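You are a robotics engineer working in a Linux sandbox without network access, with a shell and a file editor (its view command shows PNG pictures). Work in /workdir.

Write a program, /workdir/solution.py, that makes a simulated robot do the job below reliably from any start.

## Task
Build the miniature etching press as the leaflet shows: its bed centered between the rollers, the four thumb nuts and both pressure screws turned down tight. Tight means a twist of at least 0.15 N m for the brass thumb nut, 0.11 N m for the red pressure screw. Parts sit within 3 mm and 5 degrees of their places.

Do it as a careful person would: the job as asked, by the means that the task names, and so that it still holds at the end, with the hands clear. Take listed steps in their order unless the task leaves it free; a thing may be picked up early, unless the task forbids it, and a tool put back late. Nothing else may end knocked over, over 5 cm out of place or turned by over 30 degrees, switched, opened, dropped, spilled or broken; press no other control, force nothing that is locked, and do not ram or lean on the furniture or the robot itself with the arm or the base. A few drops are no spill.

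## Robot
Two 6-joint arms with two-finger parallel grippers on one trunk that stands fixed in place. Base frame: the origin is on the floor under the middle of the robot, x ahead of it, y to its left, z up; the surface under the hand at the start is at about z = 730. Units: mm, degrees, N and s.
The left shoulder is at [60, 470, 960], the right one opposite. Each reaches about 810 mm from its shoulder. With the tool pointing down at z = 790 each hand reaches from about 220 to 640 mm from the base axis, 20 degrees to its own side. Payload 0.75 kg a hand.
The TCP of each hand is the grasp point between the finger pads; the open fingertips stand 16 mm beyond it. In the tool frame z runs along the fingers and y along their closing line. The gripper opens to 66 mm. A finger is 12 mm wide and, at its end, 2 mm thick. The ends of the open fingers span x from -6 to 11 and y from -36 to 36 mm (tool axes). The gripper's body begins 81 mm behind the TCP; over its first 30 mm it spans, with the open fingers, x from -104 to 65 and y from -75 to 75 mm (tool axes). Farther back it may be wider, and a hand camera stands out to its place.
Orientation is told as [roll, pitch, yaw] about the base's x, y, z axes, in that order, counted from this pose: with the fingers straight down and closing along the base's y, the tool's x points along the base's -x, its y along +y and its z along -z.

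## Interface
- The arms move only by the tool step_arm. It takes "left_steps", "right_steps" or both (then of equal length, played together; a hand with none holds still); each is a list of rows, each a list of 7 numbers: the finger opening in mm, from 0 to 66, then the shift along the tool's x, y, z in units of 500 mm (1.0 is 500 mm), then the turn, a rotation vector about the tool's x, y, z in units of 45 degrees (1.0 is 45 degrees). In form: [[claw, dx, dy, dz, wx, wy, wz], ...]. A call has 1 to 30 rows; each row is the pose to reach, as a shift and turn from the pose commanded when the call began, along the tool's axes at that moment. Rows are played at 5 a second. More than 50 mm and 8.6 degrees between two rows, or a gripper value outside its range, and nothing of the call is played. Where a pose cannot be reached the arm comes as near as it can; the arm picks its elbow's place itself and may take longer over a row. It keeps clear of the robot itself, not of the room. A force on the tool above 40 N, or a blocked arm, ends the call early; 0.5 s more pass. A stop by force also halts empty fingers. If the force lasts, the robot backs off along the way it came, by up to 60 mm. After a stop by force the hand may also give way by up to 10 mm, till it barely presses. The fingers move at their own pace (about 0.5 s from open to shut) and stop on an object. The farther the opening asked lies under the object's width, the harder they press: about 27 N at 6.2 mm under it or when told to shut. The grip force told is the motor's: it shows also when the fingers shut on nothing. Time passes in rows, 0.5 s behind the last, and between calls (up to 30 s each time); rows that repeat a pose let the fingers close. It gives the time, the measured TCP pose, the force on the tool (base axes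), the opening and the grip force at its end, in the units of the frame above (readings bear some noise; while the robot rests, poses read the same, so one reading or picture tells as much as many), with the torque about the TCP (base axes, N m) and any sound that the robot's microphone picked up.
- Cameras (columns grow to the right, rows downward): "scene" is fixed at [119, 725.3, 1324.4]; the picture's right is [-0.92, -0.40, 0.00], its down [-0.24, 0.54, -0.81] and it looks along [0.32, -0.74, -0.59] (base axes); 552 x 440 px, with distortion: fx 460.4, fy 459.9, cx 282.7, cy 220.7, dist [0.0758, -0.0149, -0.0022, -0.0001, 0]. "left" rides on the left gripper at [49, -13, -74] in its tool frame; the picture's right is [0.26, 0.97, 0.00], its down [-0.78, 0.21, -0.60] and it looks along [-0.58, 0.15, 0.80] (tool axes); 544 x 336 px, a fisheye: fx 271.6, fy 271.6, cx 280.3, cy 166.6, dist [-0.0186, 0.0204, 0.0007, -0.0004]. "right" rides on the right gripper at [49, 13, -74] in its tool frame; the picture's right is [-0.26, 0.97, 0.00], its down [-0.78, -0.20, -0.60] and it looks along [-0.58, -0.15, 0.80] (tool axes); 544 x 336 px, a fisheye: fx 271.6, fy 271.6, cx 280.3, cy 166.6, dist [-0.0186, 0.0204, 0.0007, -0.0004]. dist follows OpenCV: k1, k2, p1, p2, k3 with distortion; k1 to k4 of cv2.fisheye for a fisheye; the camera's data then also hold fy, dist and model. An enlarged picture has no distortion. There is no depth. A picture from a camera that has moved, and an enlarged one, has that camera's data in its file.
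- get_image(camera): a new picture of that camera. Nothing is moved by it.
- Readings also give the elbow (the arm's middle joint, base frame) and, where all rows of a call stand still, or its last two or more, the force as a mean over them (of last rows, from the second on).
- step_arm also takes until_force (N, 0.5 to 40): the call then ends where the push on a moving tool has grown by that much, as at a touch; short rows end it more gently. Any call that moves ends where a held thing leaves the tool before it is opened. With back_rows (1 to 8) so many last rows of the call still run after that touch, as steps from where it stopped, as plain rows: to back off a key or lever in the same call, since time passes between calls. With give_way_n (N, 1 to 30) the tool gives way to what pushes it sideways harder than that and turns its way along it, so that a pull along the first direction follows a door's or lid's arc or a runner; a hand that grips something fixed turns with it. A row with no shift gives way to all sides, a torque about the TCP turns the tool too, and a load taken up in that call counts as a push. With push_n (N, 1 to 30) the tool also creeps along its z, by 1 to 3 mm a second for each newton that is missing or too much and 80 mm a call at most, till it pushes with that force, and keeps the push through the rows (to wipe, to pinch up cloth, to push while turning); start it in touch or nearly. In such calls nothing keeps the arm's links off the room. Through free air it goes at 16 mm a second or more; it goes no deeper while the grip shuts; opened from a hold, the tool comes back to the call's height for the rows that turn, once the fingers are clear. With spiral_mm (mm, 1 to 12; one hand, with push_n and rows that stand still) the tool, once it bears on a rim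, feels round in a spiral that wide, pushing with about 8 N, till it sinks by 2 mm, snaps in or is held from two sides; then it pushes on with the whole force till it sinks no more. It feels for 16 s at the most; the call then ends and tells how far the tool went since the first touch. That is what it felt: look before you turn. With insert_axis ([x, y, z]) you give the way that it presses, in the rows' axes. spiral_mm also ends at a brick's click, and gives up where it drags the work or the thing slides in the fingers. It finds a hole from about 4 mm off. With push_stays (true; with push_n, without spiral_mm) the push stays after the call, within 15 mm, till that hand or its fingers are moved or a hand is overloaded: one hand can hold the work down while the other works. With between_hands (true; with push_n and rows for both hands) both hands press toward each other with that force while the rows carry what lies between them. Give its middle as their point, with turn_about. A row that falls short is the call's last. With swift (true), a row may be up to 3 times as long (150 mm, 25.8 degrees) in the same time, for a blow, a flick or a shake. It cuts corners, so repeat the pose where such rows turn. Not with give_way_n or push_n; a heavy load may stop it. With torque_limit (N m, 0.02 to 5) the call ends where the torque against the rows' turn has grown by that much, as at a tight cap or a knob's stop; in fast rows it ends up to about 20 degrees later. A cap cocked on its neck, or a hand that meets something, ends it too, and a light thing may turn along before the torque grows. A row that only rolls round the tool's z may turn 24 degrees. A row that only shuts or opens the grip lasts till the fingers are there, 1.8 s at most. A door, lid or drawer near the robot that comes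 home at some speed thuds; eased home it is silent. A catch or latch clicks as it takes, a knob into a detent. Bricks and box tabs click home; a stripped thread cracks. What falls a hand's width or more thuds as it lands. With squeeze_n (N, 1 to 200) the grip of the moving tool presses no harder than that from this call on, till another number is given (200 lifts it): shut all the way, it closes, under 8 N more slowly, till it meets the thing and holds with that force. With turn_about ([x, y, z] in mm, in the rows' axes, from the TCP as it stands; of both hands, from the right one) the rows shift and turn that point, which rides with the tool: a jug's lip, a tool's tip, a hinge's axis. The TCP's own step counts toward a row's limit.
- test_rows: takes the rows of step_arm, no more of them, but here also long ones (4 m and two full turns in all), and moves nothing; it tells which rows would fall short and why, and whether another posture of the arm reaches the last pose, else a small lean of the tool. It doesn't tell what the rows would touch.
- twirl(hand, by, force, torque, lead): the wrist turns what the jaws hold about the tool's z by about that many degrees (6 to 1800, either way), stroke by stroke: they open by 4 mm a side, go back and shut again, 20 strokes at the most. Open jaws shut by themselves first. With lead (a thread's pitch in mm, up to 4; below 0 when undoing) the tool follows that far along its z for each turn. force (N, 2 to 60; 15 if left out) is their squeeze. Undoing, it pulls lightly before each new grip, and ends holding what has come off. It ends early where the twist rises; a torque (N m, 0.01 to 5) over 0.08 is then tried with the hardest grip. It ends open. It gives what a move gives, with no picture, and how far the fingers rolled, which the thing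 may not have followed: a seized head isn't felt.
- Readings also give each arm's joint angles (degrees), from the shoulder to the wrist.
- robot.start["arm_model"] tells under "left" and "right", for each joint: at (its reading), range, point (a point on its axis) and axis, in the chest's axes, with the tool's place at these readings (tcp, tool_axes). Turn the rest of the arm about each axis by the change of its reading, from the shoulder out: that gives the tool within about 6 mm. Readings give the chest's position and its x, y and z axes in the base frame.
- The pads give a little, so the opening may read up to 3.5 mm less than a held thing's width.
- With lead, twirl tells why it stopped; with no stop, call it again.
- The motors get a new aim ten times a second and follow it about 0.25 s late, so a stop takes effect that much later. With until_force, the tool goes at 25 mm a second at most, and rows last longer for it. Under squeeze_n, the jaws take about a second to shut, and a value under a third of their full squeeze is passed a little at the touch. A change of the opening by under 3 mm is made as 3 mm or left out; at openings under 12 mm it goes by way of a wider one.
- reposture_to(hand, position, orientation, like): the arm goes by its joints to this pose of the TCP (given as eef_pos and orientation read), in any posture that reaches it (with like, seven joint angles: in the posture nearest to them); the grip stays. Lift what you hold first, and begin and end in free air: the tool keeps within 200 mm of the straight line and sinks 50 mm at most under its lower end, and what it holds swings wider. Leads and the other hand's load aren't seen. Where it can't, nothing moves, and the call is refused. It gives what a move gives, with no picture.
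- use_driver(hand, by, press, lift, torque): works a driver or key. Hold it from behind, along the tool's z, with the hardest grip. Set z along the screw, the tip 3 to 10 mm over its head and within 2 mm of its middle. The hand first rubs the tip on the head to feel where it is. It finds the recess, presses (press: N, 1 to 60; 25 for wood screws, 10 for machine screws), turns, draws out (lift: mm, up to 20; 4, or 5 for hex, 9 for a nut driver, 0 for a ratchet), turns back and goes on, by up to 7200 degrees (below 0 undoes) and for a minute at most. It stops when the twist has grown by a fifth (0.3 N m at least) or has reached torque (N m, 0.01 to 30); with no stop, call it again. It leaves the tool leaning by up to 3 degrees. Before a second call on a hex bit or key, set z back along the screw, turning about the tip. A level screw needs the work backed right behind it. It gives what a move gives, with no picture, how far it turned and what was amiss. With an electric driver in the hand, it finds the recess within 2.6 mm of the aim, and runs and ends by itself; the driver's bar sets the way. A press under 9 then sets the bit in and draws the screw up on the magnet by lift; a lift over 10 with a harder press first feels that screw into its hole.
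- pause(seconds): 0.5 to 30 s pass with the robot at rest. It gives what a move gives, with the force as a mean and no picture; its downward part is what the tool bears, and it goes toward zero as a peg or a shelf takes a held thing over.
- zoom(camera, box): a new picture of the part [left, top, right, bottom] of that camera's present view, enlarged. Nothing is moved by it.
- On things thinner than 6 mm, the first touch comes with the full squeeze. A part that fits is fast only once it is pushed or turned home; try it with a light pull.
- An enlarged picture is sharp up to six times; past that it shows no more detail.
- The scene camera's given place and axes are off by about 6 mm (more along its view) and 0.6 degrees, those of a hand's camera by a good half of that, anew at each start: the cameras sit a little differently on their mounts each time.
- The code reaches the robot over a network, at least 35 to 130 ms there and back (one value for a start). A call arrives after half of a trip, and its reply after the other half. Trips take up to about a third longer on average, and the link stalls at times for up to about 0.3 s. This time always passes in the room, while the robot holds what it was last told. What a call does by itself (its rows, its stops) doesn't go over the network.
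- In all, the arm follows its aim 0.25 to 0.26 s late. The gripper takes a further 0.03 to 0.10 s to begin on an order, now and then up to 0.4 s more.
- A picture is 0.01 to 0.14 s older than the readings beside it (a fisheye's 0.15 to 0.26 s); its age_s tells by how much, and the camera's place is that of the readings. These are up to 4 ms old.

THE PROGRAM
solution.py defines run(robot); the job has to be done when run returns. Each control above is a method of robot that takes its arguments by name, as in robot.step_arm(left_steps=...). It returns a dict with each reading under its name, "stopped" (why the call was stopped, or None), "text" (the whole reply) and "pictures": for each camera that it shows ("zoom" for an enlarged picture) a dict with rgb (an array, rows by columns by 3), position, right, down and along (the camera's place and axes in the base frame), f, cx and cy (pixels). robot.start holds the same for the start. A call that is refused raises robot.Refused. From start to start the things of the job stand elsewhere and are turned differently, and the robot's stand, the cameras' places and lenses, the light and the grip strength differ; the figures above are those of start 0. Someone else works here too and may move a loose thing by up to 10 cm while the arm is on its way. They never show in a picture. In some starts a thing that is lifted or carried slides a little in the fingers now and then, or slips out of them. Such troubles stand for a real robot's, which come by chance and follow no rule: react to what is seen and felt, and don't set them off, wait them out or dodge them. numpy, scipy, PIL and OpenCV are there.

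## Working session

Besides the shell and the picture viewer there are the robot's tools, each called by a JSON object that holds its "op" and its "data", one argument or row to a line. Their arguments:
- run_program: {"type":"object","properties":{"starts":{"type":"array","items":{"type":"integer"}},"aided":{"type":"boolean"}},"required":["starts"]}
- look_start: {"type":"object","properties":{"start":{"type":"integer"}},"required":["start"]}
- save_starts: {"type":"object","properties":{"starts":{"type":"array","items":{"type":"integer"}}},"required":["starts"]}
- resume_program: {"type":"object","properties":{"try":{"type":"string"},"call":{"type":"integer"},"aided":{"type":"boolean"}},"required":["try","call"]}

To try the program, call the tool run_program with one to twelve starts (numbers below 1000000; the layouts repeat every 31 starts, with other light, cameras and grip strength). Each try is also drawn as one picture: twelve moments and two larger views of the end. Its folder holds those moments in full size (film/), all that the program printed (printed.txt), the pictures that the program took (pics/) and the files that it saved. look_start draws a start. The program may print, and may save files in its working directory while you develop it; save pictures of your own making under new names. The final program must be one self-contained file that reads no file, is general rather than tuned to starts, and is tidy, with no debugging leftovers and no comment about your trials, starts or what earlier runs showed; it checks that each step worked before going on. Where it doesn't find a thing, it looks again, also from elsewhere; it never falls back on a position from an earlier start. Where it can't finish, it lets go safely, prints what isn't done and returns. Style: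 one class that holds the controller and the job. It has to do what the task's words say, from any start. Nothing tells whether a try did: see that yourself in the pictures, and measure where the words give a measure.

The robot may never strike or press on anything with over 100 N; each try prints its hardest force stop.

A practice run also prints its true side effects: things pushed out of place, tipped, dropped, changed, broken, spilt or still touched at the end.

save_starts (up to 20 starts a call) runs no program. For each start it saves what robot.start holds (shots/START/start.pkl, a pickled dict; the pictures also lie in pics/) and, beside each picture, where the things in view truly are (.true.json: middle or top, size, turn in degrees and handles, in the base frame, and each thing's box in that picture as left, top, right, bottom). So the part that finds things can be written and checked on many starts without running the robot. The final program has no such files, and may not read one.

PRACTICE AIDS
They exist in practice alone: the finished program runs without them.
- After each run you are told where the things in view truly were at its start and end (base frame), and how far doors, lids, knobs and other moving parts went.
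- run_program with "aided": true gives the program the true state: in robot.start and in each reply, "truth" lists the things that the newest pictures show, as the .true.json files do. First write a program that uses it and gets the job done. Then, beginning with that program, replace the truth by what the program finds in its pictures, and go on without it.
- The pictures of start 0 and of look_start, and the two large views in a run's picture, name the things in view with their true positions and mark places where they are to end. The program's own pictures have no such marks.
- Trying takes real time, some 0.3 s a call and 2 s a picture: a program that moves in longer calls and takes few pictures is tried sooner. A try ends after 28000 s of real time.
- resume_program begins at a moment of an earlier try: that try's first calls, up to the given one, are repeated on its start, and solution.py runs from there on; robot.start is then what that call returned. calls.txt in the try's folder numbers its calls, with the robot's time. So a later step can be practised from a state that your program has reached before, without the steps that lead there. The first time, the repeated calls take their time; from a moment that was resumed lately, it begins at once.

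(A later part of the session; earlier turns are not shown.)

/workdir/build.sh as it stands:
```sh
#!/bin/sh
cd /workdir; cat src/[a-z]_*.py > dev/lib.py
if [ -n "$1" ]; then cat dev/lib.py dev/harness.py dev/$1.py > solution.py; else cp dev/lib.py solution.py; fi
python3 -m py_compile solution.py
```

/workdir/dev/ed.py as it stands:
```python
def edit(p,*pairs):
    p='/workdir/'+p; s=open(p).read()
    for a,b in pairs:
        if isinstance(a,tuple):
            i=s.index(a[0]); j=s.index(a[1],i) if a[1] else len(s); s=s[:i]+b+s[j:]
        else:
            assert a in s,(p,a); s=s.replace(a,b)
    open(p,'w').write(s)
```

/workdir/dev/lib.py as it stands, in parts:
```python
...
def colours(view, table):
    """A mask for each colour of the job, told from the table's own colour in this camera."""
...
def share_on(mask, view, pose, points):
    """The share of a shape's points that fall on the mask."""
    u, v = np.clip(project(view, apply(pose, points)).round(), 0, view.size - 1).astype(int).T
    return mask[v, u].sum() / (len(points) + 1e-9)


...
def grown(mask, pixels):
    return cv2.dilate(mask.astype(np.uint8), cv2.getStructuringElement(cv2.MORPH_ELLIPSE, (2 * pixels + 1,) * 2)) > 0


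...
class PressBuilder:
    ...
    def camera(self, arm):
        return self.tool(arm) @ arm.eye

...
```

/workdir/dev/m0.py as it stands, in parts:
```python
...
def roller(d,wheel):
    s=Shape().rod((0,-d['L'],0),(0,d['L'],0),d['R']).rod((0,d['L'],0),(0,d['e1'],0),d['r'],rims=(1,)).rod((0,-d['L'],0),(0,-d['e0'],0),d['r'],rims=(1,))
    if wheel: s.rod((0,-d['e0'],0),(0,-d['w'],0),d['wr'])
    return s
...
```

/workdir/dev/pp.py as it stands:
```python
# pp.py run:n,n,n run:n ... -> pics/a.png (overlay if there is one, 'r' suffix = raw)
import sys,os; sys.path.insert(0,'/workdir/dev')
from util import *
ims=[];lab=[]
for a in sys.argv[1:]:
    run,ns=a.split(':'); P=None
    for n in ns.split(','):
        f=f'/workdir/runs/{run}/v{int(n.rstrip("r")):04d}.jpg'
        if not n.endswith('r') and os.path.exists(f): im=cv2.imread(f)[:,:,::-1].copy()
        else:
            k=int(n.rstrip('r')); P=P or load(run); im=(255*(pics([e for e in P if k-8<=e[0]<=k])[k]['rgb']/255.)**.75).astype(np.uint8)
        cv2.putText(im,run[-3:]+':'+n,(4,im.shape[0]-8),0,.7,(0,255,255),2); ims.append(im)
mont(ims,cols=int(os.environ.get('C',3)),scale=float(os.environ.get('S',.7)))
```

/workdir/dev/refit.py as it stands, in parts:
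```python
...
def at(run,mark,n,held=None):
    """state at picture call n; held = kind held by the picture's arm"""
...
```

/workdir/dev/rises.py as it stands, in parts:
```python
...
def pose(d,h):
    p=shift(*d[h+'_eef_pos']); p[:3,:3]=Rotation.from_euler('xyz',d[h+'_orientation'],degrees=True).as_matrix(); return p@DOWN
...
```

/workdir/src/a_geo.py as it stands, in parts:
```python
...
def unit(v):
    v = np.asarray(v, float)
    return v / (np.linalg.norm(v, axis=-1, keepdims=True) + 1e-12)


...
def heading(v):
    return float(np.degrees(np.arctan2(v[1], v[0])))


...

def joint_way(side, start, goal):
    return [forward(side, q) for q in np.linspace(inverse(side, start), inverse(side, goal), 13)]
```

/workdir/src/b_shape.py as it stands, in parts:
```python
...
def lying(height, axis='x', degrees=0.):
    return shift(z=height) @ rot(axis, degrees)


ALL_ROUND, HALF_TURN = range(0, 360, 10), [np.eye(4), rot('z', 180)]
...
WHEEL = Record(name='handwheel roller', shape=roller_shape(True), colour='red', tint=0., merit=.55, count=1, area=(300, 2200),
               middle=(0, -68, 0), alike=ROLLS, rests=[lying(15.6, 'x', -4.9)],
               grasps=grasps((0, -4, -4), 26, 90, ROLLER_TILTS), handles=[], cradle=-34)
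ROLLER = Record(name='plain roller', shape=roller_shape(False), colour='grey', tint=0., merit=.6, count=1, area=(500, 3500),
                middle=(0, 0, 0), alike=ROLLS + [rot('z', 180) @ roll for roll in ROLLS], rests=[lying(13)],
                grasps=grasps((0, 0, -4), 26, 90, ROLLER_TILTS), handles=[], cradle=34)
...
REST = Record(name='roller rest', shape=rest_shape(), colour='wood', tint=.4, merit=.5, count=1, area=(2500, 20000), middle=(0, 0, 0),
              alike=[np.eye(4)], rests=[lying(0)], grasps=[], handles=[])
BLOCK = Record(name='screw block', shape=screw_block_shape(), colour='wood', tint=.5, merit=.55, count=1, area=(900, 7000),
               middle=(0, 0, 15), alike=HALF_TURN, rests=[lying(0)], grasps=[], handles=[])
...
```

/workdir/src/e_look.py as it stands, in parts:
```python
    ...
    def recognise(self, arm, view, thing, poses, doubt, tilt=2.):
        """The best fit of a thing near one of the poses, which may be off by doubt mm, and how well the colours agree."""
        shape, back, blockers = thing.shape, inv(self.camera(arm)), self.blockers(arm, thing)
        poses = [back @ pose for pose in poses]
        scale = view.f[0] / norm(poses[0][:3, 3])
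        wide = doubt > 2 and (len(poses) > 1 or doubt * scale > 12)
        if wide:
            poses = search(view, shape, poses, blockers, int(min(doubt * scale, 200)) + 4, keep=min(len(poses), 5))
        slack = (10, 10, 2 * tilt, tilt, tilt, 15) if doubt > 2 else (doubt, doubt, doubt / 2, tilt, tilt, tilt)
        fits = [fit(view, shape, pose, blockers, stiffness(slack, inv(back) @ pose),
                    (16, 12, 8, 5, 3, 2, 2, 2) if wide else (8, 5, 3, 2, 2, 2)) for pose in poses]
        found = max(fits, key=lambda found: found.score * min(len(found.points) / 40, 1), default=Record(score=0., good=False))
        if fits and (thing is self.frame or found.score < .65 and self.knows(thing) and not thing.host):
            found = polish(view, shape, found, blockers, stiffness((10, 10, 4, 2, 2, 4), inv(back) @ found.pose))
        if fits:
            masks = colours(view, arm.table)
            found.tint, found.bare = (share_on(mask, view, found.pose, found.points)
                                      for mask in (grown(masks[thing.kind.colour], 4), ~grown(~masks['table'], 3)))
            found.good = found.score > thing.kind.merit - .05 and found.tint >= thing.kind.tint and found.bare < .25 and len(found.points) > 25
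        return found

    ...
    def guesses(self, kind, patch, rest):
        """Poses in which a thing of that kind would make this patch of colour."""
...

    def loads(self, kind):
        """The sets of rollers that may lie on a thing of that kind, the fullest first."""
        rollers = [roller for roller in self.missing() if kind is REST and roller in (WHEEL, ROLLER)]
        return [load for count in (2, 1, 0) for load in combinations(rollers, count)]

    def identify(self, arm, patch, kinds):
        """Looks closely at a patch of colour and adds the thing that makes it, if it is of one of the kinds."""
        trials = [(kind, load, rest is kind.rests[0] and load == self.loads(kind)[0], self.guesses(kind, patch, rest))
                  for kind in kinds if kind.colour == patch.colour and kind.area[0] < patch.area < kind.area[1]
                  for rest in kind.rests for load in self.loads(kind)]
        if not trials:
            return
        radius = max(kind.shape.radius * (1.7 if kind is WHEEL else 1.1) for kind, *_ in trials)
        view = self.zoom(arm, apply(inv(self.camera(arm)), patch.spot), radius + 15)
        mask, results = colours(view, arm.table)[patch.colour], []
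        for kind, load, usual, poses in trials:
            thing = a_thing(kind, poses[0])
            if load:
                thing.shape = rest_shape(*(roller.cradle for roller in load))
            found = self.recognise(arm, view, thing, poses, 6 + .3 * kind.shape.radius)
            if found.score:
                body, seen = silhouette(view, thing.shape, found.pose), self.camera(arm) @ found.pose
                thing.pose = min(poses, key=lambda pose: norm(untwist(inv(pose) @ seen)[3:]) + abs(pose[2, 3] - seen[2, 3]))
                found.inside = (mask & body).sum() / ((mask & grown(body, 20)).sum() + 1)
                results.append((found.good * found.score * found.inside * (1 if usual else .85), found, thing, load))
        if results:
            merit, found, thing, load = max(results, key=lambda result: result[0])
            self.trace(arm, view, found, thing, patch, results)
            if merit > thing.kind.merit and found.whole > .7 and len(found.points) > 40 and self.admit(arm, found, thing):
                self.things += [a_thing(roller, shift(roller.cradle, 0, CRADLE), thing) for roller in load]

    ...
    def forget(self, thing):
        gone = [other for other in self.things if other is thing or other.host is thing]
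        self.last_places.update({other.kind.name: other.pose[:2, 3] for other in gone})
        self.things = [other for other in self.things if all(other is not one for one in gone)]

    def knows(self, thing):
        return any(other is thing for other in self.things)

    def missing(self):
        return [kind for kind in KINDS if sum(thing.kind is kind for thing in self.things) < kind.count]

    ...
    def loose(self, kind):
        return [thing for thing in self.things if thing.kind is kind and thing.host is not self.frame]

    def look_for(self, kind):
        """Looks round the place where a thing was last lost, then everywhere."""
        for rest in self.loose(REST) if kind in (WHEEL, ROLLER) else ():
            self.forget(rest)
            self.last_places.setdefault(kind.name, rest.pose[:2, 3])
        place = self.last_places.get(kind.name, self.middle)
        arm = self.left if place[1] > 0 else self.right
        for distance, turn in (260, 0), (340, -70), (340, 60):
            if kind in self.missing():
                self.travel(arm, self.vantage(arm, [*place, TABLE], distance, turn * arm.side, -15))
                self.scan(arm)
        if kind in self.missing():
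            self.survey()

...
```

{"op": "run_program", "data": {
  "starts": [2,3,4,7,9,13,14,19],
  "aided": true
}}

```text
start 2: the program ran to its end; ended at 87 s after 90 calls; force stops 0; side effects: none; picture: runs/038_start2/film.png
truly, at the start (base frame, mm): handwheel roller middle [479.0, -266.0, 755.0], turned -80.0 degrees; miniature press bed middle [483.0, 119.0, 734.0], turned -97.0 degrees; plain steel roller middle [544.0, -244.0, 755.0], turned -80.0 degrees; brass lower bearing middle [427.0, 202.0, 739.0], turned 143.0 degrees; black upper bearing middle [582.0, 249.0, 741.0], turned -118.0 degrees; press bridge middle [310.0, -46.0, 736.0], turned -52.0 degrees; brass lower bearing middle [308.0, 102.0, 739.0], turned -155.0 degrees; black upper bearing middle [637.0, 230.0, 741.0], turned 53.0 degrees; press bridge middle [511.0, 324.0, 736.0], turned 50.0 degrees; brass thumb nut middle [321.0, -177.0, 737.0], turned -97.0 degrees; brass thumb nut middle [346.0, -254.0, 737.0], turned -89.0 degrees; red pressure screw middle [522.0, -380.0, 758.0], turned -82.0 degrees; brass thumb nut middle [346.0, -307.0, 737.0], turned -69.0 degrees; brass thumb nut middle [272.0, -365.0, 737.0], turned 101.0 degrees; red pressure screw middle [528.0, -432.0, 758.0], turned -82.0 degrees; miniature press frame middle [465.0, -70.0, 782.0], turned -90.0 degrees
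truly, at the end (base frame, mm): handwheel roller middle [479.0, -266.0, 755.0], turned -80.0 degrees; miniature press bed middle [483.0, 119.0, 734.0], turned -97.0 degrees; plain steel roller middle [544.0, -244.0, 755.0], turned -80.0 degrees; brass lower bearing middle [427.0, 202.0, 739.0], turned 143.0 degrees; black upper bearing middle [582.0, 249.0, 741.0], turned -118.0 degrees; press bridge middle [310.0, -46.0, 736.0], turned -52.0 degrees; brass lower bearing middle [308.0, 102.0, 739.0], turned -155.0 degrees; black upper bearing middle [637.0, 230.0, 741.0], turned 53.0 degrees; press bridge middle [511.0, 324.0, 736.0], turned 50.0 degrees; brass thumb nut middle [321.0, -177.0, 737.0], turned -97.0 degrees; brass thumb nut middle [346.0, -254.0, 737.0], turned -89.0 degrees; red pressure screw middle [522.0, -380.0, 758.0], turned -82.0 degrees; brass thumb nut middle [346.0, -307.0, 737.0], turned -69.0 degrees; brass thumb nut middle [272.0, -365.0, 737.0], turned 101.0 degrees; red pressure screw middle [528.0, -432.0, 758.0], turned -82.0 degrees; roller rest middle [510.0, -249.0, 743.0], turned -80.0 degrees
missing [] t 87.2

start 3: the program ran to its end; ended at 85 s after 86 calls; force stops 0; side effects: none; picture: runs/038_start3/film.png
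truly, at the start (base frame, mm): handwheel roller middle [587.0, -328.0, 755.0], turned -85.0 degrees; miniature press bed middle [570.0, 10.0, 734.0], turned -83.0 degrees; plain steel roller middle [654.0, -312.0, 755.0], turned -85.0 degrees; brass lower bearing middle [425.0, 84.0, 739.0], turned 142.0 degrees; black upper bearing middle [363.0, 18.0, 741.0], turned -45.0 degrees; press bridge middle [406.0, 170.0, 736.0], turned 113.0 degrees; brass lower bearing middle [339.0, 243.0, 739.0], turned 71.0 degrees; black upper bearing middle [486.0, 189.0, 741.0], turned -148.0 degrees; press bridge middle [627.0, 130.0, 736.0], turned 7.0 degrees; brass thumb nut middle [492.0, -292.0, 737.0], turned -121.0 degrees; brass thumb nut middle [518.0, -334.0, 737.0], turned -106.0 degrees; red pressure screw middle [492.0, -431.0, 758.0], turned -99.0 degrees; brass thumb nut middle [368.0, -335.0, 737.0], turned -69.0 degrees; brass thumb nut middle [378.0, -430.0, 737.0], turned -61.0 degrees; red pressure screw middle [483.0, -482.0, 758.0], turned -99.0 degrees; screw block middle [488.0, -456.0, 741.0], turned -99.0 degrees
truly, at the end (base frame, mm): handwheel roller middle [587.0, -328.0, 755.0], turned -85.0 degrees; miniature press bed middle [570.0, 10.0, 734.0], turned -83.0 degrees; plain steel roller middle [654.0, -312.0, 755.0], turned -85.0 degrees; brass lower bearing middle [425.0, 84.0, 739.0], turned 142.0 degrees; black upper bearing middle [363.0, 18.0, 741.0], turned -45.0 degrees; press bridge middle [406.0, 170.0, 736.0], turned 113.0 degrees; brass lower bearing middle [339.0, 243.0, 739.0], turned 71.0 degrees; black upper bearing middle [486.0, 189.0, 741.0], turned -148.0 degrees; press bridge middle [627.0, 130.0, 736.0], turned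 7.0 degrees; brass thumb nut middle [492.0, -292.0, 737.0], turned -121.0 degrees; brass thumb nut middle [518.0, -334.0, 737.0], turned -106.0 degrees; red pressure screw middle [492.0, -431.0, 758.0], turned -99.0 degrees; brass thumb nut middle [368.0, -335.0, 737.0], turned -69.0 degrees; brass thumb nut middle [378.0, -430.0, 737.0], turned -61.0 degrees; red pressure screw middle [483.0, -482.0, 758.0], turned -99.0 degrees; miniature press frame middle [515.0, -120.0, 782.0], turned -90.0 degrees
missing [] t 84.8

start 4: the program ran to its end; ended at 139 s after 138 calls; force stops 0; side effects: none; picture: runs/038_start4/film.png
truly, at the start (base frame, mm): handwheel roller middle [406.0, -129.0, 755.0], turned -123.0 degrees; miniature press bed middle [385.0, 214.0, 734.0], turned -59.0 degrees; plain steel roller middle [469.0, -157.0, 755.0], turned -123.0 degrees; brass lower bearing middle [368.0, 325.0, 739.0], turned -176.0 degrees; black upper bearing middle [525.0, 357.0, 741.0], turned 113.0 degrees; press bridge middle [229.0, 309.0, 736.0], turned 101.0 degrees; brass lower bearing middle [563.0, 248.0, 739.0], turned 159.0 degrees; black upper bearing middle [268.0, 374.0, 741.0], turned 120.0 degrees; press bridge middle [562.0, 87.0, 736.0], turned -3.0 degrees; brass thumb nut middle [227.0, -67.0, 737.0], turned -114.0 degrees; brass thumb nut middle [312.0, -106.0, 737.0], turned 97.0 degrees; red pressure screw middle [458.0, -303.0, 758.0], turned -118.0 degrees; brass thumb nut middle [258.0, -143.0, 737.0], turned -107.0 degrees; brass thumb nut middle [209.0, -239.0, 737.0], turned -91.0 degrees; red pressure screw middle [433.0, -349.0, 758.0], turned -118.0 degrees; roller rest middle [441.0, -137.0, 743.0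], turned -123.0 degrees
truly, at the end (base frame, mm): handwheel roller middle [406.0, -129.0, 755.0], turned -123.0 degrees; miniature press bed middle [385.0, 214.0, 734.0], turned -59.0 degrees; plain steel roller middle [469.0, -157.0, 755.0], turned -123.0 degrees; brass lower bearing middle [368.0, 325.0, 739.0], turned -176.0 degrees; black upper bearing middle [525.0, 357.0, 741.0], turned 113.0 degrees; press bridge middle [229.0, 309.0, 736.0], turned 101.0 degrees; brass lower bearing middle [563.0, 248.0, 739.0], turned 159.0 degrees; black upper bearing middle [268.0, 374.0, 741.0], turned 120.0 degrees; press bridge middle [562.0, 87.0, 736.0], turned -3.0 degrees; brass thumb nut middle [227.0, -67.0, 737.0], turned -114.0 degrees; brass thumb nut middle [312.0, -106.0, 737.0], turned 97.0 degrees; red pressure screw middle [458.0, -303.0, 758.0], turned -118.0 degrees; brass thumb nut middle [258.0, -143.0, 737.0], turned -107.0 degrees; brass thumb nut middle [209.0, -239.0, 737.0], turned -91.0 degrees; red pressure screw middle [433.0, -349.0, 758.0], turned -118.0 degrees; screw block middle [445.0, -326.0, 741.0], turned -118.0 degrees
missing [] t 138.8

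start 7: the program ran to its end; ended at 117 s after 112 calls; force stops 0; side effects: none; picture: runs/038_start7/film.png
truly, at the start (base frame, mm): handwheel roller middle [572.0, -225.0, 755.0], turned -90.0 degrees; miniature press bed middle [525.0, 167.0, 734.0], turned -93.0 degrees; plain steel roller middle [640.0, -215.0, 755.0], turned -90.0 degrees; brass lower bearing middle [595.0, 275.0, 739.0], turned 38.0 degrees; black upper bearing middle [680.0, 246.0, 741.0], turned -134.0 degrees; press bridge middle [334.0, 172.0, 736.0], turned -29.0 degrees; brass lower bearing middle [426.0, 87.0, 739.0], turned 95.0 degrees; black upper bearing middle [708.0, 188.0, 741.0], turned 70.0 degrees; press bridge middle [521.0, 353.0, 736.0], turned -176.0 degrees; brass thumb nut middle [483.0, -180.0, 737.0], turned -81.0 degrees; brass thumb nut middle [338.0, -112.0, 737.0], turned -81.0 degrees; red pressure screw middle [492.0, -306.0, 758.0], turned -88.0 degrees; brass thumb nut middle [440.0, -123.0, 737.0], turned -51.0 degrees; brass thumb nut middle [418.0, -242.0, 737.0], turned -157.0 degrees; red pressure screw middle [494.0, -358.0, 758.0], turned -88.0 degrees; miniature press frame middle [515.0, -20.0, 782.0], turned -90.0 degrees
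truly, at the end (base frame, mm): handwheel roller middle [572.0, -225.0, 755.0], turned -90.0 degrees; miniature press bed middle [525.0, 167.0, 734.0], turned -93.0 degrees; plain steel roller middle [640.0, -215.0, 755.0], turned -90.0 degrees; brass lower bearing middle [595.0, 275.0, 739.0], turned 38.0 degrees; black upper bearing middle [680.0, 246.0, 741.0], turned -134.0 degrees; press bridge middle [334.0, 172.0, 736.0], turned -29.0 degrees; brass lower bearing middle [426.0, 87.0, 739.0], turned 95.0 degrees; black upper bearing middle [708.0, 188.0, 741.0], turned 70.0 degrees; press bridge middle [521.0, 353.0, 736.0], turned -176.0 degrees; brass thumb nut middle [483.0, -180.0, 737.0], turned -81.0 degrees; brass thumb nut middle [338.0, -112.0, 737.0], turned -81.0 degrees; red pressure screw middle [492.0, -306.0, 758.0], turned -88.0 degrees; brass thumb nut middle [440.0, -123.0, 737.0], turned -51.0 degrees; brass thumb nut middle [418.0, -242.0, 737.0], turned -157.0 degrees; red pressure screw middle [494.0, -358.0, 758.0], turned -88.0 degrees; miniature press frame middle [515.0, -20.0, 782.0], turned -90.0 degrees
missing [] t 116.6

start 9: the program ran to its end; ended at 90 s after 87 calls; force stops 0; side effects: none; picture: runs/038_start9/film.png
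truly, at the start (base frame, mm): handwheel roller middle [575.0, -199.0, 755.0], turned -95.0 degrees; miniature press bed middle [503.0, 173.0, 734.0], turned -84.0 degrees; plain steel roller middle [644.0, -195.0, 755.0], turned -95.0 degrees; brass lower bearing middle [482.0, -65.0, 739.0], turned -39.0 degrees; black upper bearing middle [355.0, 284.0, 741.0], turned 112.0 degrees; press bridge middle [354.0, 102.0, 736.0], turned -171.0 degrees; brass lower bearing middle [510.0, 390.0, 739.0], turned -86.0 degrees; black upper bearing middle [675.0, 348.0, 741.0], turned 135.0 degrees; press bridge middle [564.0, 312.0, 736.0], turned -85.0 degrees; brass thumb nut middle [320.0, -57.0, 737.0], turned -110.0 degrees; brass thumb nut middle [444.0, -134.0, 737.0], turned -75.0 degrees; red pressure screw middle [508.0, -169.0, 739.0], turned 11.0 degrees; brass thumb nut middle [397.0, -149.0, 737.0], turned -108.0 degrees; brass thumb nut middle [386.0, -283.0, 737.0], turned -63.0 degrees; red pressure screw middle [497.0, -254.0, 758.0], turned -101.0 degrees; miniature press frame middle [515.0, 30.0, 782.0], turned -90.0 degrees
truly, at the end (base frame, mm): handwheel roller middle [575.0, -199.0, 755.0], turned -95.0 degrees; miniature press bed middle [503.0, 173.0, 734.0], turned -84.0 degrees; plain steel roller middle [644.0, -195.0, 755.0], turned -95.0 degrees; brass lower bearing middle [482.0, -65.0, 739.0], turned -39.0 degrees; black upper bearing middle [355.0, 284.0, 741.0], turned 112.0 degrees; press bridge middle [354.0, 102.0, 736.0], turned -171.0 degrees; brass lower bearing middle [510.0, 390.0, 739.0], turned -86.0 degrees; black upper bearing middle [675.0, 348.0, 741.0], turned 135.0 degrees; press bridge middle [564.0, 312.0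, 736.0], turned -85.0 degrees; brass thumb nut middle [320.0, -57.0, 737.0], turned -110.0 degrees; brass thumb nut middle [444.0, -134.0, 737.0], turned -75.0 degrees; red pressure screw middle [508.0, -169.0, 739.0], turned 11.0 degrees; brass thumb nut middle [397.0, -149.0, 737.0], turned -108.0 degrees; brass thumb nut middle [386.0, -283.0, 737.0], turned -63.0 degrees; red pressure screw middle [497.0, -254.0, 758.0], turned -101.0 degrees; screw block middle [502.0, -229.0, 741.0], turned -101.0 degrees
missing [] t 90.2

start 13: the program ran to its end; ended at 92 s after 85 calls; force stops 0; side effects: none; picture: runs/038_start13/film.png
truly, at the start (base frame, mm): handwheel roller middle [459.0, -204.0, 755.0], turned -81.0 degrees; miniature press bed middle [440.0, 115.0, 734.0], turned -90.0 degrees; plain steel roller middle [525.0, -183.0, 755.0], turned -81.0 degrees; brass lower bearing middle [374.0, 266.0, 739.0], turned 42.0 degrees; black upper bearing middle [447.0, 375.0, 741.0], turned 12.0 degrees; press bridge middle [323.0, 229.0, 736.0], turned 12.0 degrees; brass lower bearing middle [546.0, -9.0, 739.0], turned -133.0 degrees; black upper bearing middle [554.0, 221.0, 741.0], turned 172.0 degrees; press bridge middle [270.0, 90.0, 736.0], turned 87.0 degrees; brass thumb nut middle [224.0, -71.0, 737.0], turned -78.0 degrees; brass thumb nut middle [305.0, -124.0, 737.0], turned -121.0 degrees; red pressure screw middle [475.0, -340.0, 758.0], turned -53.0 degrees; brass thumb nut middle [236.0, -123.0, 737.0], turned -121.0 degrees; brass thumb nut middle [366.0, -371.0, 737.0], turned -116.0 degrees; red pressure screw middle [506.0, -382.0, 758.0], turned -53.0 degrees; roller rest middle [490.0, -186.0, 743.0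], turned -81.0 degrees
truly, at the end (base frame, mm): handwheel roller middle [459.0, -204.0, 755.0], turned -81.0 degrees; miniature press bed middle [440.0, 115.0, 734.0], turned -90.0 degrees; plain steel roller middle [525.0, -183.0, 755.0], turned -81.0 degrees; brass lower bearing middle [374.0, 266.0, 739.0], turned 42.0 degrees; black upper bearing middle [447.0, 375.0, 741.0], turned 12.0 degrees; press bridge middle [323.0, 229.0, 736.0], turned 12.0 degrees; black upper bearing middle [554.0, 221.0, 741.0], turned 172.0 degrees; press bridge middle [270.0, 90.0, 736.0], turned 87.0 degrees; brass thumb nut middle [224.0, -71.0, 737.0], turned -78.0 degrees; brass thumb nut middle [305.0, -124.0, 737.0], turned -121.0 degrees; red pressure screw middle [475.0, -340.0, 758.0], turned -53.0 degrees; brass thumb nut middle [236.0, -123.0, 737.0], turned -121.0 degrees; brass thumb nut middle [366.0, -371.0, 737.0], turned -116.0 degrees; red pressure screw middle [506.0, -382.0, 758.0], turned -53.0 degrees; roller rest middle [490.0, -186.0, 743.0], turned -81.0 degrees; miniature press frame middle [415.0, -20.0, 782.0], turned -90.0 degrees
missing [] t 91.5

start 14: the program ran to its end; ended at 101 s after 99 calls; force stops 0; side effects: none; picture: runs/038_start14/film.png
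truly, at the start (base frame, mm): handwheel roller middle [415.0, -108.0, 755.0], turned -93.0 degrees; miniature press bed middle [449.0, 260.0, 734.0], turned -97.0 degrees; plain steel roller middle [484.0, -102.0, 755.0], turned -93.0 degrees; brass lower bearing middle [562.0, -19.0, 739.0], turned 61.0 degrees; black upper bearing middle [244.0, 203.0, 741.0], turned -141.0 degrees; press bridge middle [429.0, 444.0, 736.0], turned -27.0 degrees; brass lower bearing middle [720.0, 297.0, 739.0], turned 130.0 degrees; black upper bearing middle [234.0, 18.0, 741.0], turned -31.0 degrees; press bridge middle [295.0, 360.0, 736.0], turned 140.0 degrees; brass thumb nut middle [272.0, -37.0, 737.0], turned -81.0 degrees; brass thumb nut middle [293.0, -107.0, 737.0], turned 19.0 degrees; red pressure screw middle [473.0, -230.0, 758.0], turned -65.0 degrees; brass thumb nut middle [354.0, -193.0, 737.0], turned -59.0 degrees; brass thumb nut middle [222.0, -96.0, 737.0], turned -86.0 degrees; red pressure screw middle [495.0, -277.0, 758.0], turned -65.0 degrees; roller rest middle [449.0, -98.0, 743.0], turned -93.0 degrees
truly, at the end (base frame, mm): handwheel roller middle [415.0, -108.0, 755.0], turned -93.0 degrees; miniature press bed middle [449.0, 260.0, 734.0], turned -97.0 degrees; plain steel roller middle [484.0, -102.0, 755.0], turned -93.0 degrees; brass lower bearing middle [562.0, -19.0, 739.0], turned 61.0 degrees; black upper bearing middle [244.0, 203.0, 741.0], turned -141.0 degrees; press bridge middle [429.0, 444.0, 736.0], turned -27.0 degrees; brass lower bearing middle [720.0, 297.0, 739.0], turned 130.0 degrees; black upper bearing middle [234.0, 18.0, 741.0], turned -31.0 degrees; press bridge middle [295.0, 360.0, 736.0], turned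 140.0 degrees; brass thumb nut middle [272.0, -37.0, 737.0], turned -81.0 degrees; brass thumb nut middle [293.0, -107.0, 737.0], turned 19.0 degrees; red pressure screw middle [473.0, -230.0, 758.0], turned -65.0 degrees; brass thumb nut middle [354.0, -193.0, 737.0], turned -59.0 degrees; brass thumb nut middle [222.0, -96.0, 737.0], turned -86.0 degrees; red pressure screw middle [495.0, -277.0, 758.0], turned -65.0 degrees; miniature press frame middle [415.0, 80.0, 782.0], turned -90.0 degrees
missing [] t 100.7

start 19: the program ran to its end; ended at 95 s after 87 calls; force stops 0; side effects: none; picture: runs/038_start19/film.png
truly, at the start (base frame, mm): handwheel roller middle [571.0, -124.0, 755.0], turned -97.0 degrees; miniature press bed middle [510.0, 218.0, 734.0], turned -71.0 degrees; plain steel roller middle [639.0, -122.0, 755.0], turned -97.0 degrees; brass lower bearing middle [550.0, 417.0, 739.0], turned -67.0 degrees; black upper bearing middle [663.0, 381.0, 741.0], turned -59.0 degrees; press bridge middle [446.0, 366.0, 736.0], turned 93.0 degrees; brass lower bearing middle [607.0, 326.0, 739.0], turned -1.0 degrees; black upper bearing middle [690.0, 285.0, 741.0], turned 43.0 degrees; press bridge middle [354.0, 158.0, 736.0], turned 137.0 degrees; brass thumb nut middle [351.0, 88.0, 737.0], turned -77.0 degrees; brass thumb nut middle [436.0, -18.0, 737.0], turned 46.0 degrees; red pressure screw middle [460.0, -170.0, 739.0], turned -35.0 degrees; brass thumb nut middle [372.0, -127.0, 737.0], turned -70.0 degrees; brass thumb nut middle [351.0, -220.0, 737.0], turned -68.0 degrees; red pressure screw middle [466.0, -267.0, 758.0], turned -84.0 degrees; miniature press frame middle [515.0, 80.0, 782.0], turned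 -90.0 degrees
truly, at the end (base frame, mm): handwheel roller middle [571.0, -124.0, 755.0], turned -97.0 degrees; miniature press bed middle [510.0, 218.0, 734.0], turned -71.0 degrees; plain steel roller middle [639.0, -122.0, 755.0], turned -97.0 degrees; brass lower bearing middle [550.0, 417.0, 739.0], turned -67.0 degrees; black upper bearing middle [663.0, 381.0, 741.0], turned -59.0 degrees; press bridge middle [446.0, 366.0, 736.0], turned 93.0 degrees; brass lower bearing middle [607.0, 326.0, 739.0], turned -1.0 degrees; black upper bearing middle [690.0, 285.0, 741.0], turned 43.0 degrees; press bridge middle [354.0, 158.0, 736.0], turned 137.0 degrees; brass thumb nut middle [351.0, 88.0, 737.0], turned -77.0 degrees; brass thumb nut middle [436.0, -18.0, 737.0], turned 46.0 degrees; red pressure screw middle [460.0, -170.0, 739.0], turned -35.0 degrees; brass thumb nut middle [372.0, -127.0, 737.0], turned -70.0 degrees; brass thumb nut middle [351.0, -220.0, 737.0], turned -68.0 degrees; red pressure screw middle [466.0, -267.0, 758.0], turned -84.0 degrees; roller rest middle [605.0, -116.0, 743.0], turned -97.0 degrees
missing [] t 94.7
```

```bash
cd /workdir; for r in 2 3 4 7 9 13 14 19; do echo == $r; grep -h "rest options\|id roller re\|TRUTH.*roller \|TRUTH pressure" runs/038_start$r/notes.txt | sed 's/  */ /g; s/handwheel roller handwheel roller/W/; s/plain roller plain steel roller/P/; s/pressure screw red pressure screw/S/; s/roller rest roller rest/R/' | cut -c1-150; done
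```

```text
== 2
44 rest options [('0.00 0.17', [-34, 34]), ('0.00 0.18', [-34]), ('0.00 0.18', [34]), ('0.00 0.19', [])]
44 id roller re s0.17 n694 b0.38 i0.93 t0.52 w0.86 [472.89 136.75 730. ]
67 rest options [('0.72 0.82', [-34, 34]), ('0.68 0.81', [-34]), ('0.70 0.83', [34]), ('0.68 0.81', [])]
67 id roller re s0.82 n261 b0.00 i0.87 t0.91 w1.00 [ 509.68 -238.05 730. ]
TRUTH R [ 507.95 -234.41 730. ] [ 2.05 -14.59 13. ] 12 -80.0
TRUTH W [ 474.63 -241.2 755. ] [ 4.37 -24.8 0. ] 12 -80.0
TRUTH P [ 541.26 -227.63 755. ] [ 2.74 -16.37 0. ] 12 -80.0
TRUTH S [ 532.18 -421.03 758. ] [ -4.18 -10.97 0. ] 0 -82.0
TRUTH S [ 524.99 -368.96 758. ] [ -2.99 -11.04 0. ] 2 -82.0
== 3
75 rest options [('0.67 0.67', [-34, 34]), ('0.53 0.62', [-34]), ('0.57 0.68', [34]), ('0.53 0.62', [])]
75 id roller re s0.67 n757 b0.01 i0.99 t0.84 w0.97 [ 605.24 -317.56 730. ]
TRUTH roller rest handwheel roller [ 610.02 -322.64 730. ] [-23.02 -5.36 25. ] 5 -85.0
TRUTH W [ 576.15 -325.63 755. ] [10.85 -2.37 0. ] 5 -85.0
TRUTH P [ 643.89 -319.64 755. ] [10.11 7.64 0. ] 5 -85.0
TRUTH S [ 476.11 -488.8 758. ] [6.89 6.8 0. ] 2 -99.0
TRUTH S [ 484.83 -437.4 758. ] [7.17 6.4 0. ] 5 -99.0
== 4
44 rest options [('0.00 0.15', [-34, 34]), ('0.00 0.21', [-34]), ('0.00 0.23', [34]), ('0.00 0.23', [])]
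44 id roller re s0.15 n477 b0.25 i0.95 t0.60 w0.65 [385.34 226.07 730. ]
68 rest options [('0.70 0.71', [-34, 34]), ('0.43 0.54', [-34]), ('0.46 0.58', [34]), ('0.43 0.53', [])]
68 id roller re s0.71 n240 b0.03 i0.99 t0.88 w0.98 [ 450.75 -132.17 730. ]
TRUTH R [ 440.27 -138.81 730. ] [ 0.73 1.81 13. ] 148 -123.0
TRUTH handwheel roller plain steel roller [ 469.08 -156.86 755. ] [-0.08 -0.14 0. ] 148 -123.0
TRUTH plain roller handwheel roller [ 411.46 -120.75 755. ] [-5.46 -8.25 0. ] 148 -123.0
TRUTH S [ 435.51 -352.37 758. ] [-2.51 3.37 0. ] -0 -118.0
TRUTH S [ 460.24 -306.09 758. ] [-2.24 3.09 0. ] 2 -118.0
== 7
43 rest options [('0.00 0.23', [-34, 34]), ('0.00 0.25', [-34]), ('0.00 0.25', [34]), ('0.00 0.27', [])]
43 id roller re s0.23 n541 b0.25 i0.84 t0.72 w0.73 [510.67 177.12 730. ]
51 rest options [('0.00 0.33', [-34, 34]), ('0.00 0.39', [-34]), ('0.00 0.40', [34]), ('0.00 0.47', [])]
51 id roller re s0.33 n394 b0.38 i0.92 t0.35 w0.48 [506.49 172.67 730. ]
79 rest options [('0.65 0.65', [-34, 34]), ('0.49 0.58', [-34]), ('0.53 0.62', [34]), ('0.51 0.60', [])]
79 id roller re s0.65 n721 b0.00 i1.00 t0.87 w0.92 [ 592.62 -213.01 730. ]
TRUTH R [ 595.72 -213.7 730. ] [ 9.28 0.7 13. ] -0 -90.0
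TRUTH W [ 561.72 -213.68 755. ] [ 10.28 -11.32 0. ] -0 -90.0
TRUTH P [ 629.72 -213.73 755. ] [10.28 -1.27 0. ] -0 -90.0
TRUTH S [ 486.59 -357.75 758. ] [ 7.41 -0.25 0. ] 3 -88.0
TRUTH S [ 484.44 -305.37 758. ] [ 7.56 -0.63 0. ] 5 -88.0
== 9
77 rest options [('0.43 0.47', [-34, 34]), ('0.36 0.46', [-34]), ('0.38 0.48', [34]), ('0.38 0.49', [])]
77 id roller re s0.47 n780 b0.13 i0.92 t0.65 w1.00 [ 566.61 -209.19 730. ]
83 rest options [('0.64 0.64', [-34, 34]), ('0.55 0.65', [-34]), ('0.56 0.66', [34]), ('0.53 0.63', [])]
83 id roller re s0.64 n503 b0.02 i1.00 t0.94 w0.74 [ 600.61 -195.86 730. ]
TRUTH S [ 515.52 -173.99 737.5 ] [-7.52 4.99 1.5 ] -113 11.0
TRUTH S [ 498.42 -259.22 758. ] [-1.42 5.22 0. ] 3 -101.0
TRUTH roller rest handwheel roller [ 609.56 -199.4 730. ] [-34.56 0.4 25. ] 174 -95.0
TRUTH handwheel roller plain steel roller [ 643.38 -202.8 755. ] [0.62 7.8 0. ] 174 -95.0
TRUTH plain roller handwheel roller [ 575.73 -196. 755. ] [-0.73 -3. 0. ] 174 -95.0
== 13
44 rest options [('0.00 0.12', [-34, 34]), ('0.00 0.11', [-34]), ('0.00 0.14', [34]), ('0.00 0.11', [])]
44 id roller re s0.12 n416 b0.51 i0.83 t0.41 w0.55 [435.46 121.23 730. ]
66 rest options [('0.73 0.78', [-34, 34]), ('0.61 0.77', [-34]), ('0.66 0.79', [34]), ('0.67 0.79', [])]
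66 id roller re s0.78 n268 b0.00 i0.93 t0.90 w0.99 [ 491.77 -182.13 730. ]
TRUTH R [ 491.08 -182.54 730. ] [-1.08 -3.46 13. ] 9 -81.0
TRUTH W [ 457.52 -187.95 755. ] [ 1.48 -16.05 0. ] 9 -81.0
TRUTH P [ 524.65 -177.12 755. ] [ 0.35 -5.88 0. ] 9 -81.0
TRUTH S [ 478.41 -340.72 758. ] [-3.41 0.72 0. ] 3 -53.0
TRUTH S [ 508.36 -380.61 758. ] [-2.36 -1.39 0. ] -0 -53.0
== 14
64 rest options [('0.77 0.77', [-34, 34]), ('0.64 0.76', [-34]), ('0.67 0.80', [34]), ('0.65 0.78', [])]
64 id roller re s0.77 n264 b0.01 i0.99 t0.89 w1.00 [455.39 -92.59 730. ]
TRUTH R [448.1 -94.84 730. ] [ 0.9 -3.16 13. ] -3 -93.0
TRUTH W [414.15 -93.04 755. ] [ 0.85 -14.96 0. ] -3 -93.0
TRUTH P [482.05 -96.63 755. ] [ 1.95 -5.37 0. ] -3 -93.0
TRUTH S [ 474.69 -230.36 758. ] [-1.69 0.36 0. ] 0 -65.0
TRUTH S [ 493.5 -276.95 758. ] [ 1.5 -0.05 0. ] -4 -65.0
== 19
65 rest options [('0.76 0.76', [-34, 34]), ('0.64 0.75', [-34]), ('0.65 0.77', [34]), ('0.57 0.69', [])]
65 id roller re s0.76 n179 b0.00 i0.99 t0.86 w0.70 [ 601.34 -116.38 730. ]
76 rest options [('0.64 0.65', [-34, 34]), ('0.51 0.60', [-34]), ('0.57 0.68', [34]), ('0.50 0.60', [])]
76 id roller re s0.65 n769 b0.04 i0.99 t0.80 w0.99 [ 595.35 -118.46 730. ]
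TRUTH R [ 595.83 -125.91 730. ] [ 9.17 9.91 13. ] -7 -97.0
TRUTH W [ 562.07 -121.94 755. ] [ 8.93 -2.06 0. ] -7 -97.0
TRUTH P [ 629.6 -129.88 755. ] [9.4 7.88 0. ] -7 -97.0
TRUTH S [ 460.54 -275.03 758. ] [5.46 8.03 0. ] 2 -84.0
TRUTH S [ 453.66 -178.7 737.5 ] [6.34 8.7 1.5 ] -159 -35.0
```

```bash
cd /workdir; C=3 S=0.8 python3 dev/pp.py 038_start4:68,68r 038_start9:77,83,83r 038_start3:75 && echo done
```

```text
done
```

View /workdir/pics/a.png

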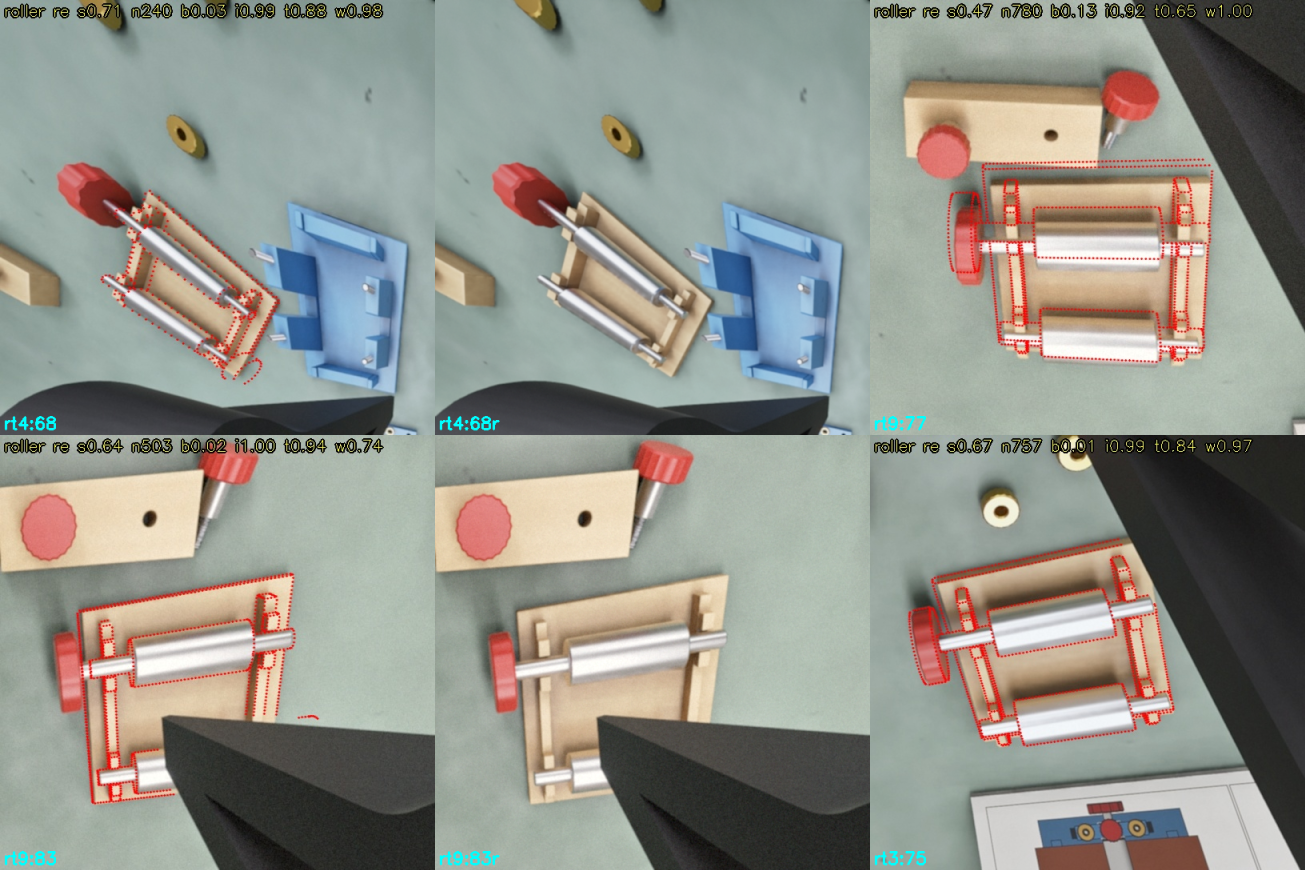

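```bash
cd /workdir; cat > /tmp/e.py <<'E'
exec(open('dev/ed.py').read())
edit('src/b_shape.py',
("alike=[np.eye(4)], rests=[lying(0)],","alike=HALF_TURN, rests=HALF_TURN,"))
edit('src/e_look.py',
('''        if fits and (thing is self.frame or found.score < .65 and self.knows(thing) and not thing.host):''',
'''        if fits and (thing is self.frame or thing.kind is REST and found.score > .35 or found.score < .65 and self.knows(thing) and not thing.host):'''),
(('    def loads','        if not trials:'),'''    def loads(self, kind):
        """The sets of rollers that may lie on a thing of that kind, the fullest first; one that was lost may lie elsewhere."""
        rollers = [roller for roller in self.missing() if kind is REST and roller in (WHEEL, ROLLER)]
        return [load for count in (2, 1, 0) for load in combinations(rollers, count)
                if all(roller in load or roller.name in self.last_places for roller in rollers)]

    def identify(self, arm, patch, kinds):
        """Looks closely at a patch of colour and adds the thing that makes it, if it is of one of the kinds."""
        trials = [(kind, load, rest[2, 3] == kind.rests[0][2, 3] and rest[2, 2] == kind.rests[0][2, 2] and load == self.loads(kind)[0], self.guesses(kind, patch, rest))
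                  for kind in kinds if kind.colour == patch.colour and kind.area[0] < patch.area < kind.area[1]
                  for rest in kind.rests for load in self.loads(kind)]
'''),
("mask, results = colours(view, arm.table)[patch.colour], []","masks, results = colours(view, arm.table), []"),
("(mask & body).sum() / ((mask & grown(body, 20)).sum() + 1)\n","""(masks[patch.colour] & body).sum() / ((masks[patch.colour] & grown(body, 20)).sum() + 1)
                if WHEEL in load:
                    found.good &= share_on(grown(masks[WHEEL.colour], 4), view, found.pose, found.points[found.points[:, 1] < -60]) > .6
"""),
('''        for rest in self.loose(REST) if kind in (WHEEL, ROLLER) else ():
            self.forget(rest)
            self.last_places.setdefault(kind.name, rest.pose[:2, 3])
        place = self.last_places.get(kind.name, self.middle)
''','''        place = self.last_places.setdefault(kind.name, self.middle)
        for rest in self.loose(REST) if kind in (WHEEL, ROLLER) else ():
            self.forget(rest)
'''),
("rest[2, 3] == kind.rests[0][2, 3] and rest[2, 2] == kind.rests[0][2, 2] and","np.allclose(rest[2], kind.rests[0][2]) and"),
)
s=open('src/a_geo.py').read().replace('\n\n\n\ndef joint_way','\n\n\ndef joint_way'); open('src/a_geo.py','w').write(s+'\n' if not s.endswith('\n\n') else s)
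E
python3 /tmp/e.py; ./build.sh full; cat > /tmp/a.py <<'E'
exec(open('dev/refit.py').read())
import time
for run,ns in (('038_start4',(68,)),('038_start9',(77,83)),('038_start3',(75,)),('038_start19',(65,76)),('038_start7',(51,79))):
  mark=sorted(int(f.split('_')[-1][:-4]) for f in glob.glob(f'runs/{run}/state_*.pkl'))[-1]
  for n in ns:
    s,arm,view=at(run,mark,n)
    L=_L[run]; e=[e for e in L if e[0]==n][0]
    rest=s.loose(REST); spot=rest[0].pose[:3,3]+[5,-4,10]
    if n==51: spot=np.array([510,175,740.])
    s.things=[t for t in s.things if t.kind not in (REST,WHEEL,ROLLER)]; s.last_places={}
    s.zoom=lambda *a: view
    patch=Record(colour='wood',area=8000,spot=spot,ray=unit(spot-s.camera(arm)[:3,3]))
    t=time.time(); s.identify(arm,patch,[REST,BLOCK]); print(run,n,[round(heading(t.pose[:2,0])) for t in s.loose(REST)],'%.1f s'%(time.time()-t))
E
python3 /tmp/a.py | grep -v absorb | cut -c1-150
```

```text
68 rest options [('0.00 0.73', [-34, 34]), ('0.71 0.71', [-34, 34])]
68 id roller re s0.71 n265 b0.00 i0.99 t0.85 w1.00 [ 446.73 -151.01  730.  ]
038_start4 68 [-32] 2.1 s
77 rest options [('0.00 0.58', [-34, 34]), ('0.63 0.64', [-34, 34])]
77 id roller re s0.64 n785 b0.00 i0.98 t0.86 w1.00 [ 622.79 -204.14  730.  ]
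038_start9 77 [-6] 3.9 s
83 rest options [('0.00 0.65', [-34, 34]), ('0.63 0.64', [-34, 34])]
83 id roller re s0.64 n521 b0.01 i0.99 t0.91 w0.80 [ 618.22 -201.44  730.  ]
038_start9 83 [-6] 3.1 s
75 rest options [('0.65 0.66', [-34, 34]), ('0.00 0.60', [-34, 34])]
75 id roller re s0.66 n765 b0.01 i0.99 t0.83 w0.97 [ 622.92 -325.74  730.  ]
038_start3 75 [6] 3.0 s
65 rest options [('0.00 0.77', [-34, 34]), ('0.77 0.78', [-34, 34])]
65 id roller re s0.78 n183 b0.00 i0.99 t0.86 w0.71 [ 604.97 -140.17  730.  ]
038_start19 65 [-7] 1.5 s
76 rest options [('0.00 0.55', [-34, 34]), ('0.63 0.64', [-34, 34])]
76 id roller re s0.64 n772 b0.01 i0.99 t0.83 w0.99 [ 609.15 -130.34  730.  ]
038_start19 76 [-6] 2.4 s
51 rest options [('0.00 0.31', [-34, 34]), ('0.00 0.31', [-34, 34])]
51 id roller re s0.31 n340 b0.45 i0.80 t0.33 w0.40 [515.67 174.72 730.  ]
038_start7 51 [] 1.6 s
79 rest options [('0.67 0.67', [-34, 34]), ('0.00 0.61', [-34, 34])]
79 id roller re s0.67 n727 b0.00 i1.00 t0.86 w0.92 [ 608.82 -217.48  730.  ]
038_start7 79 [1] 3.0 s
```

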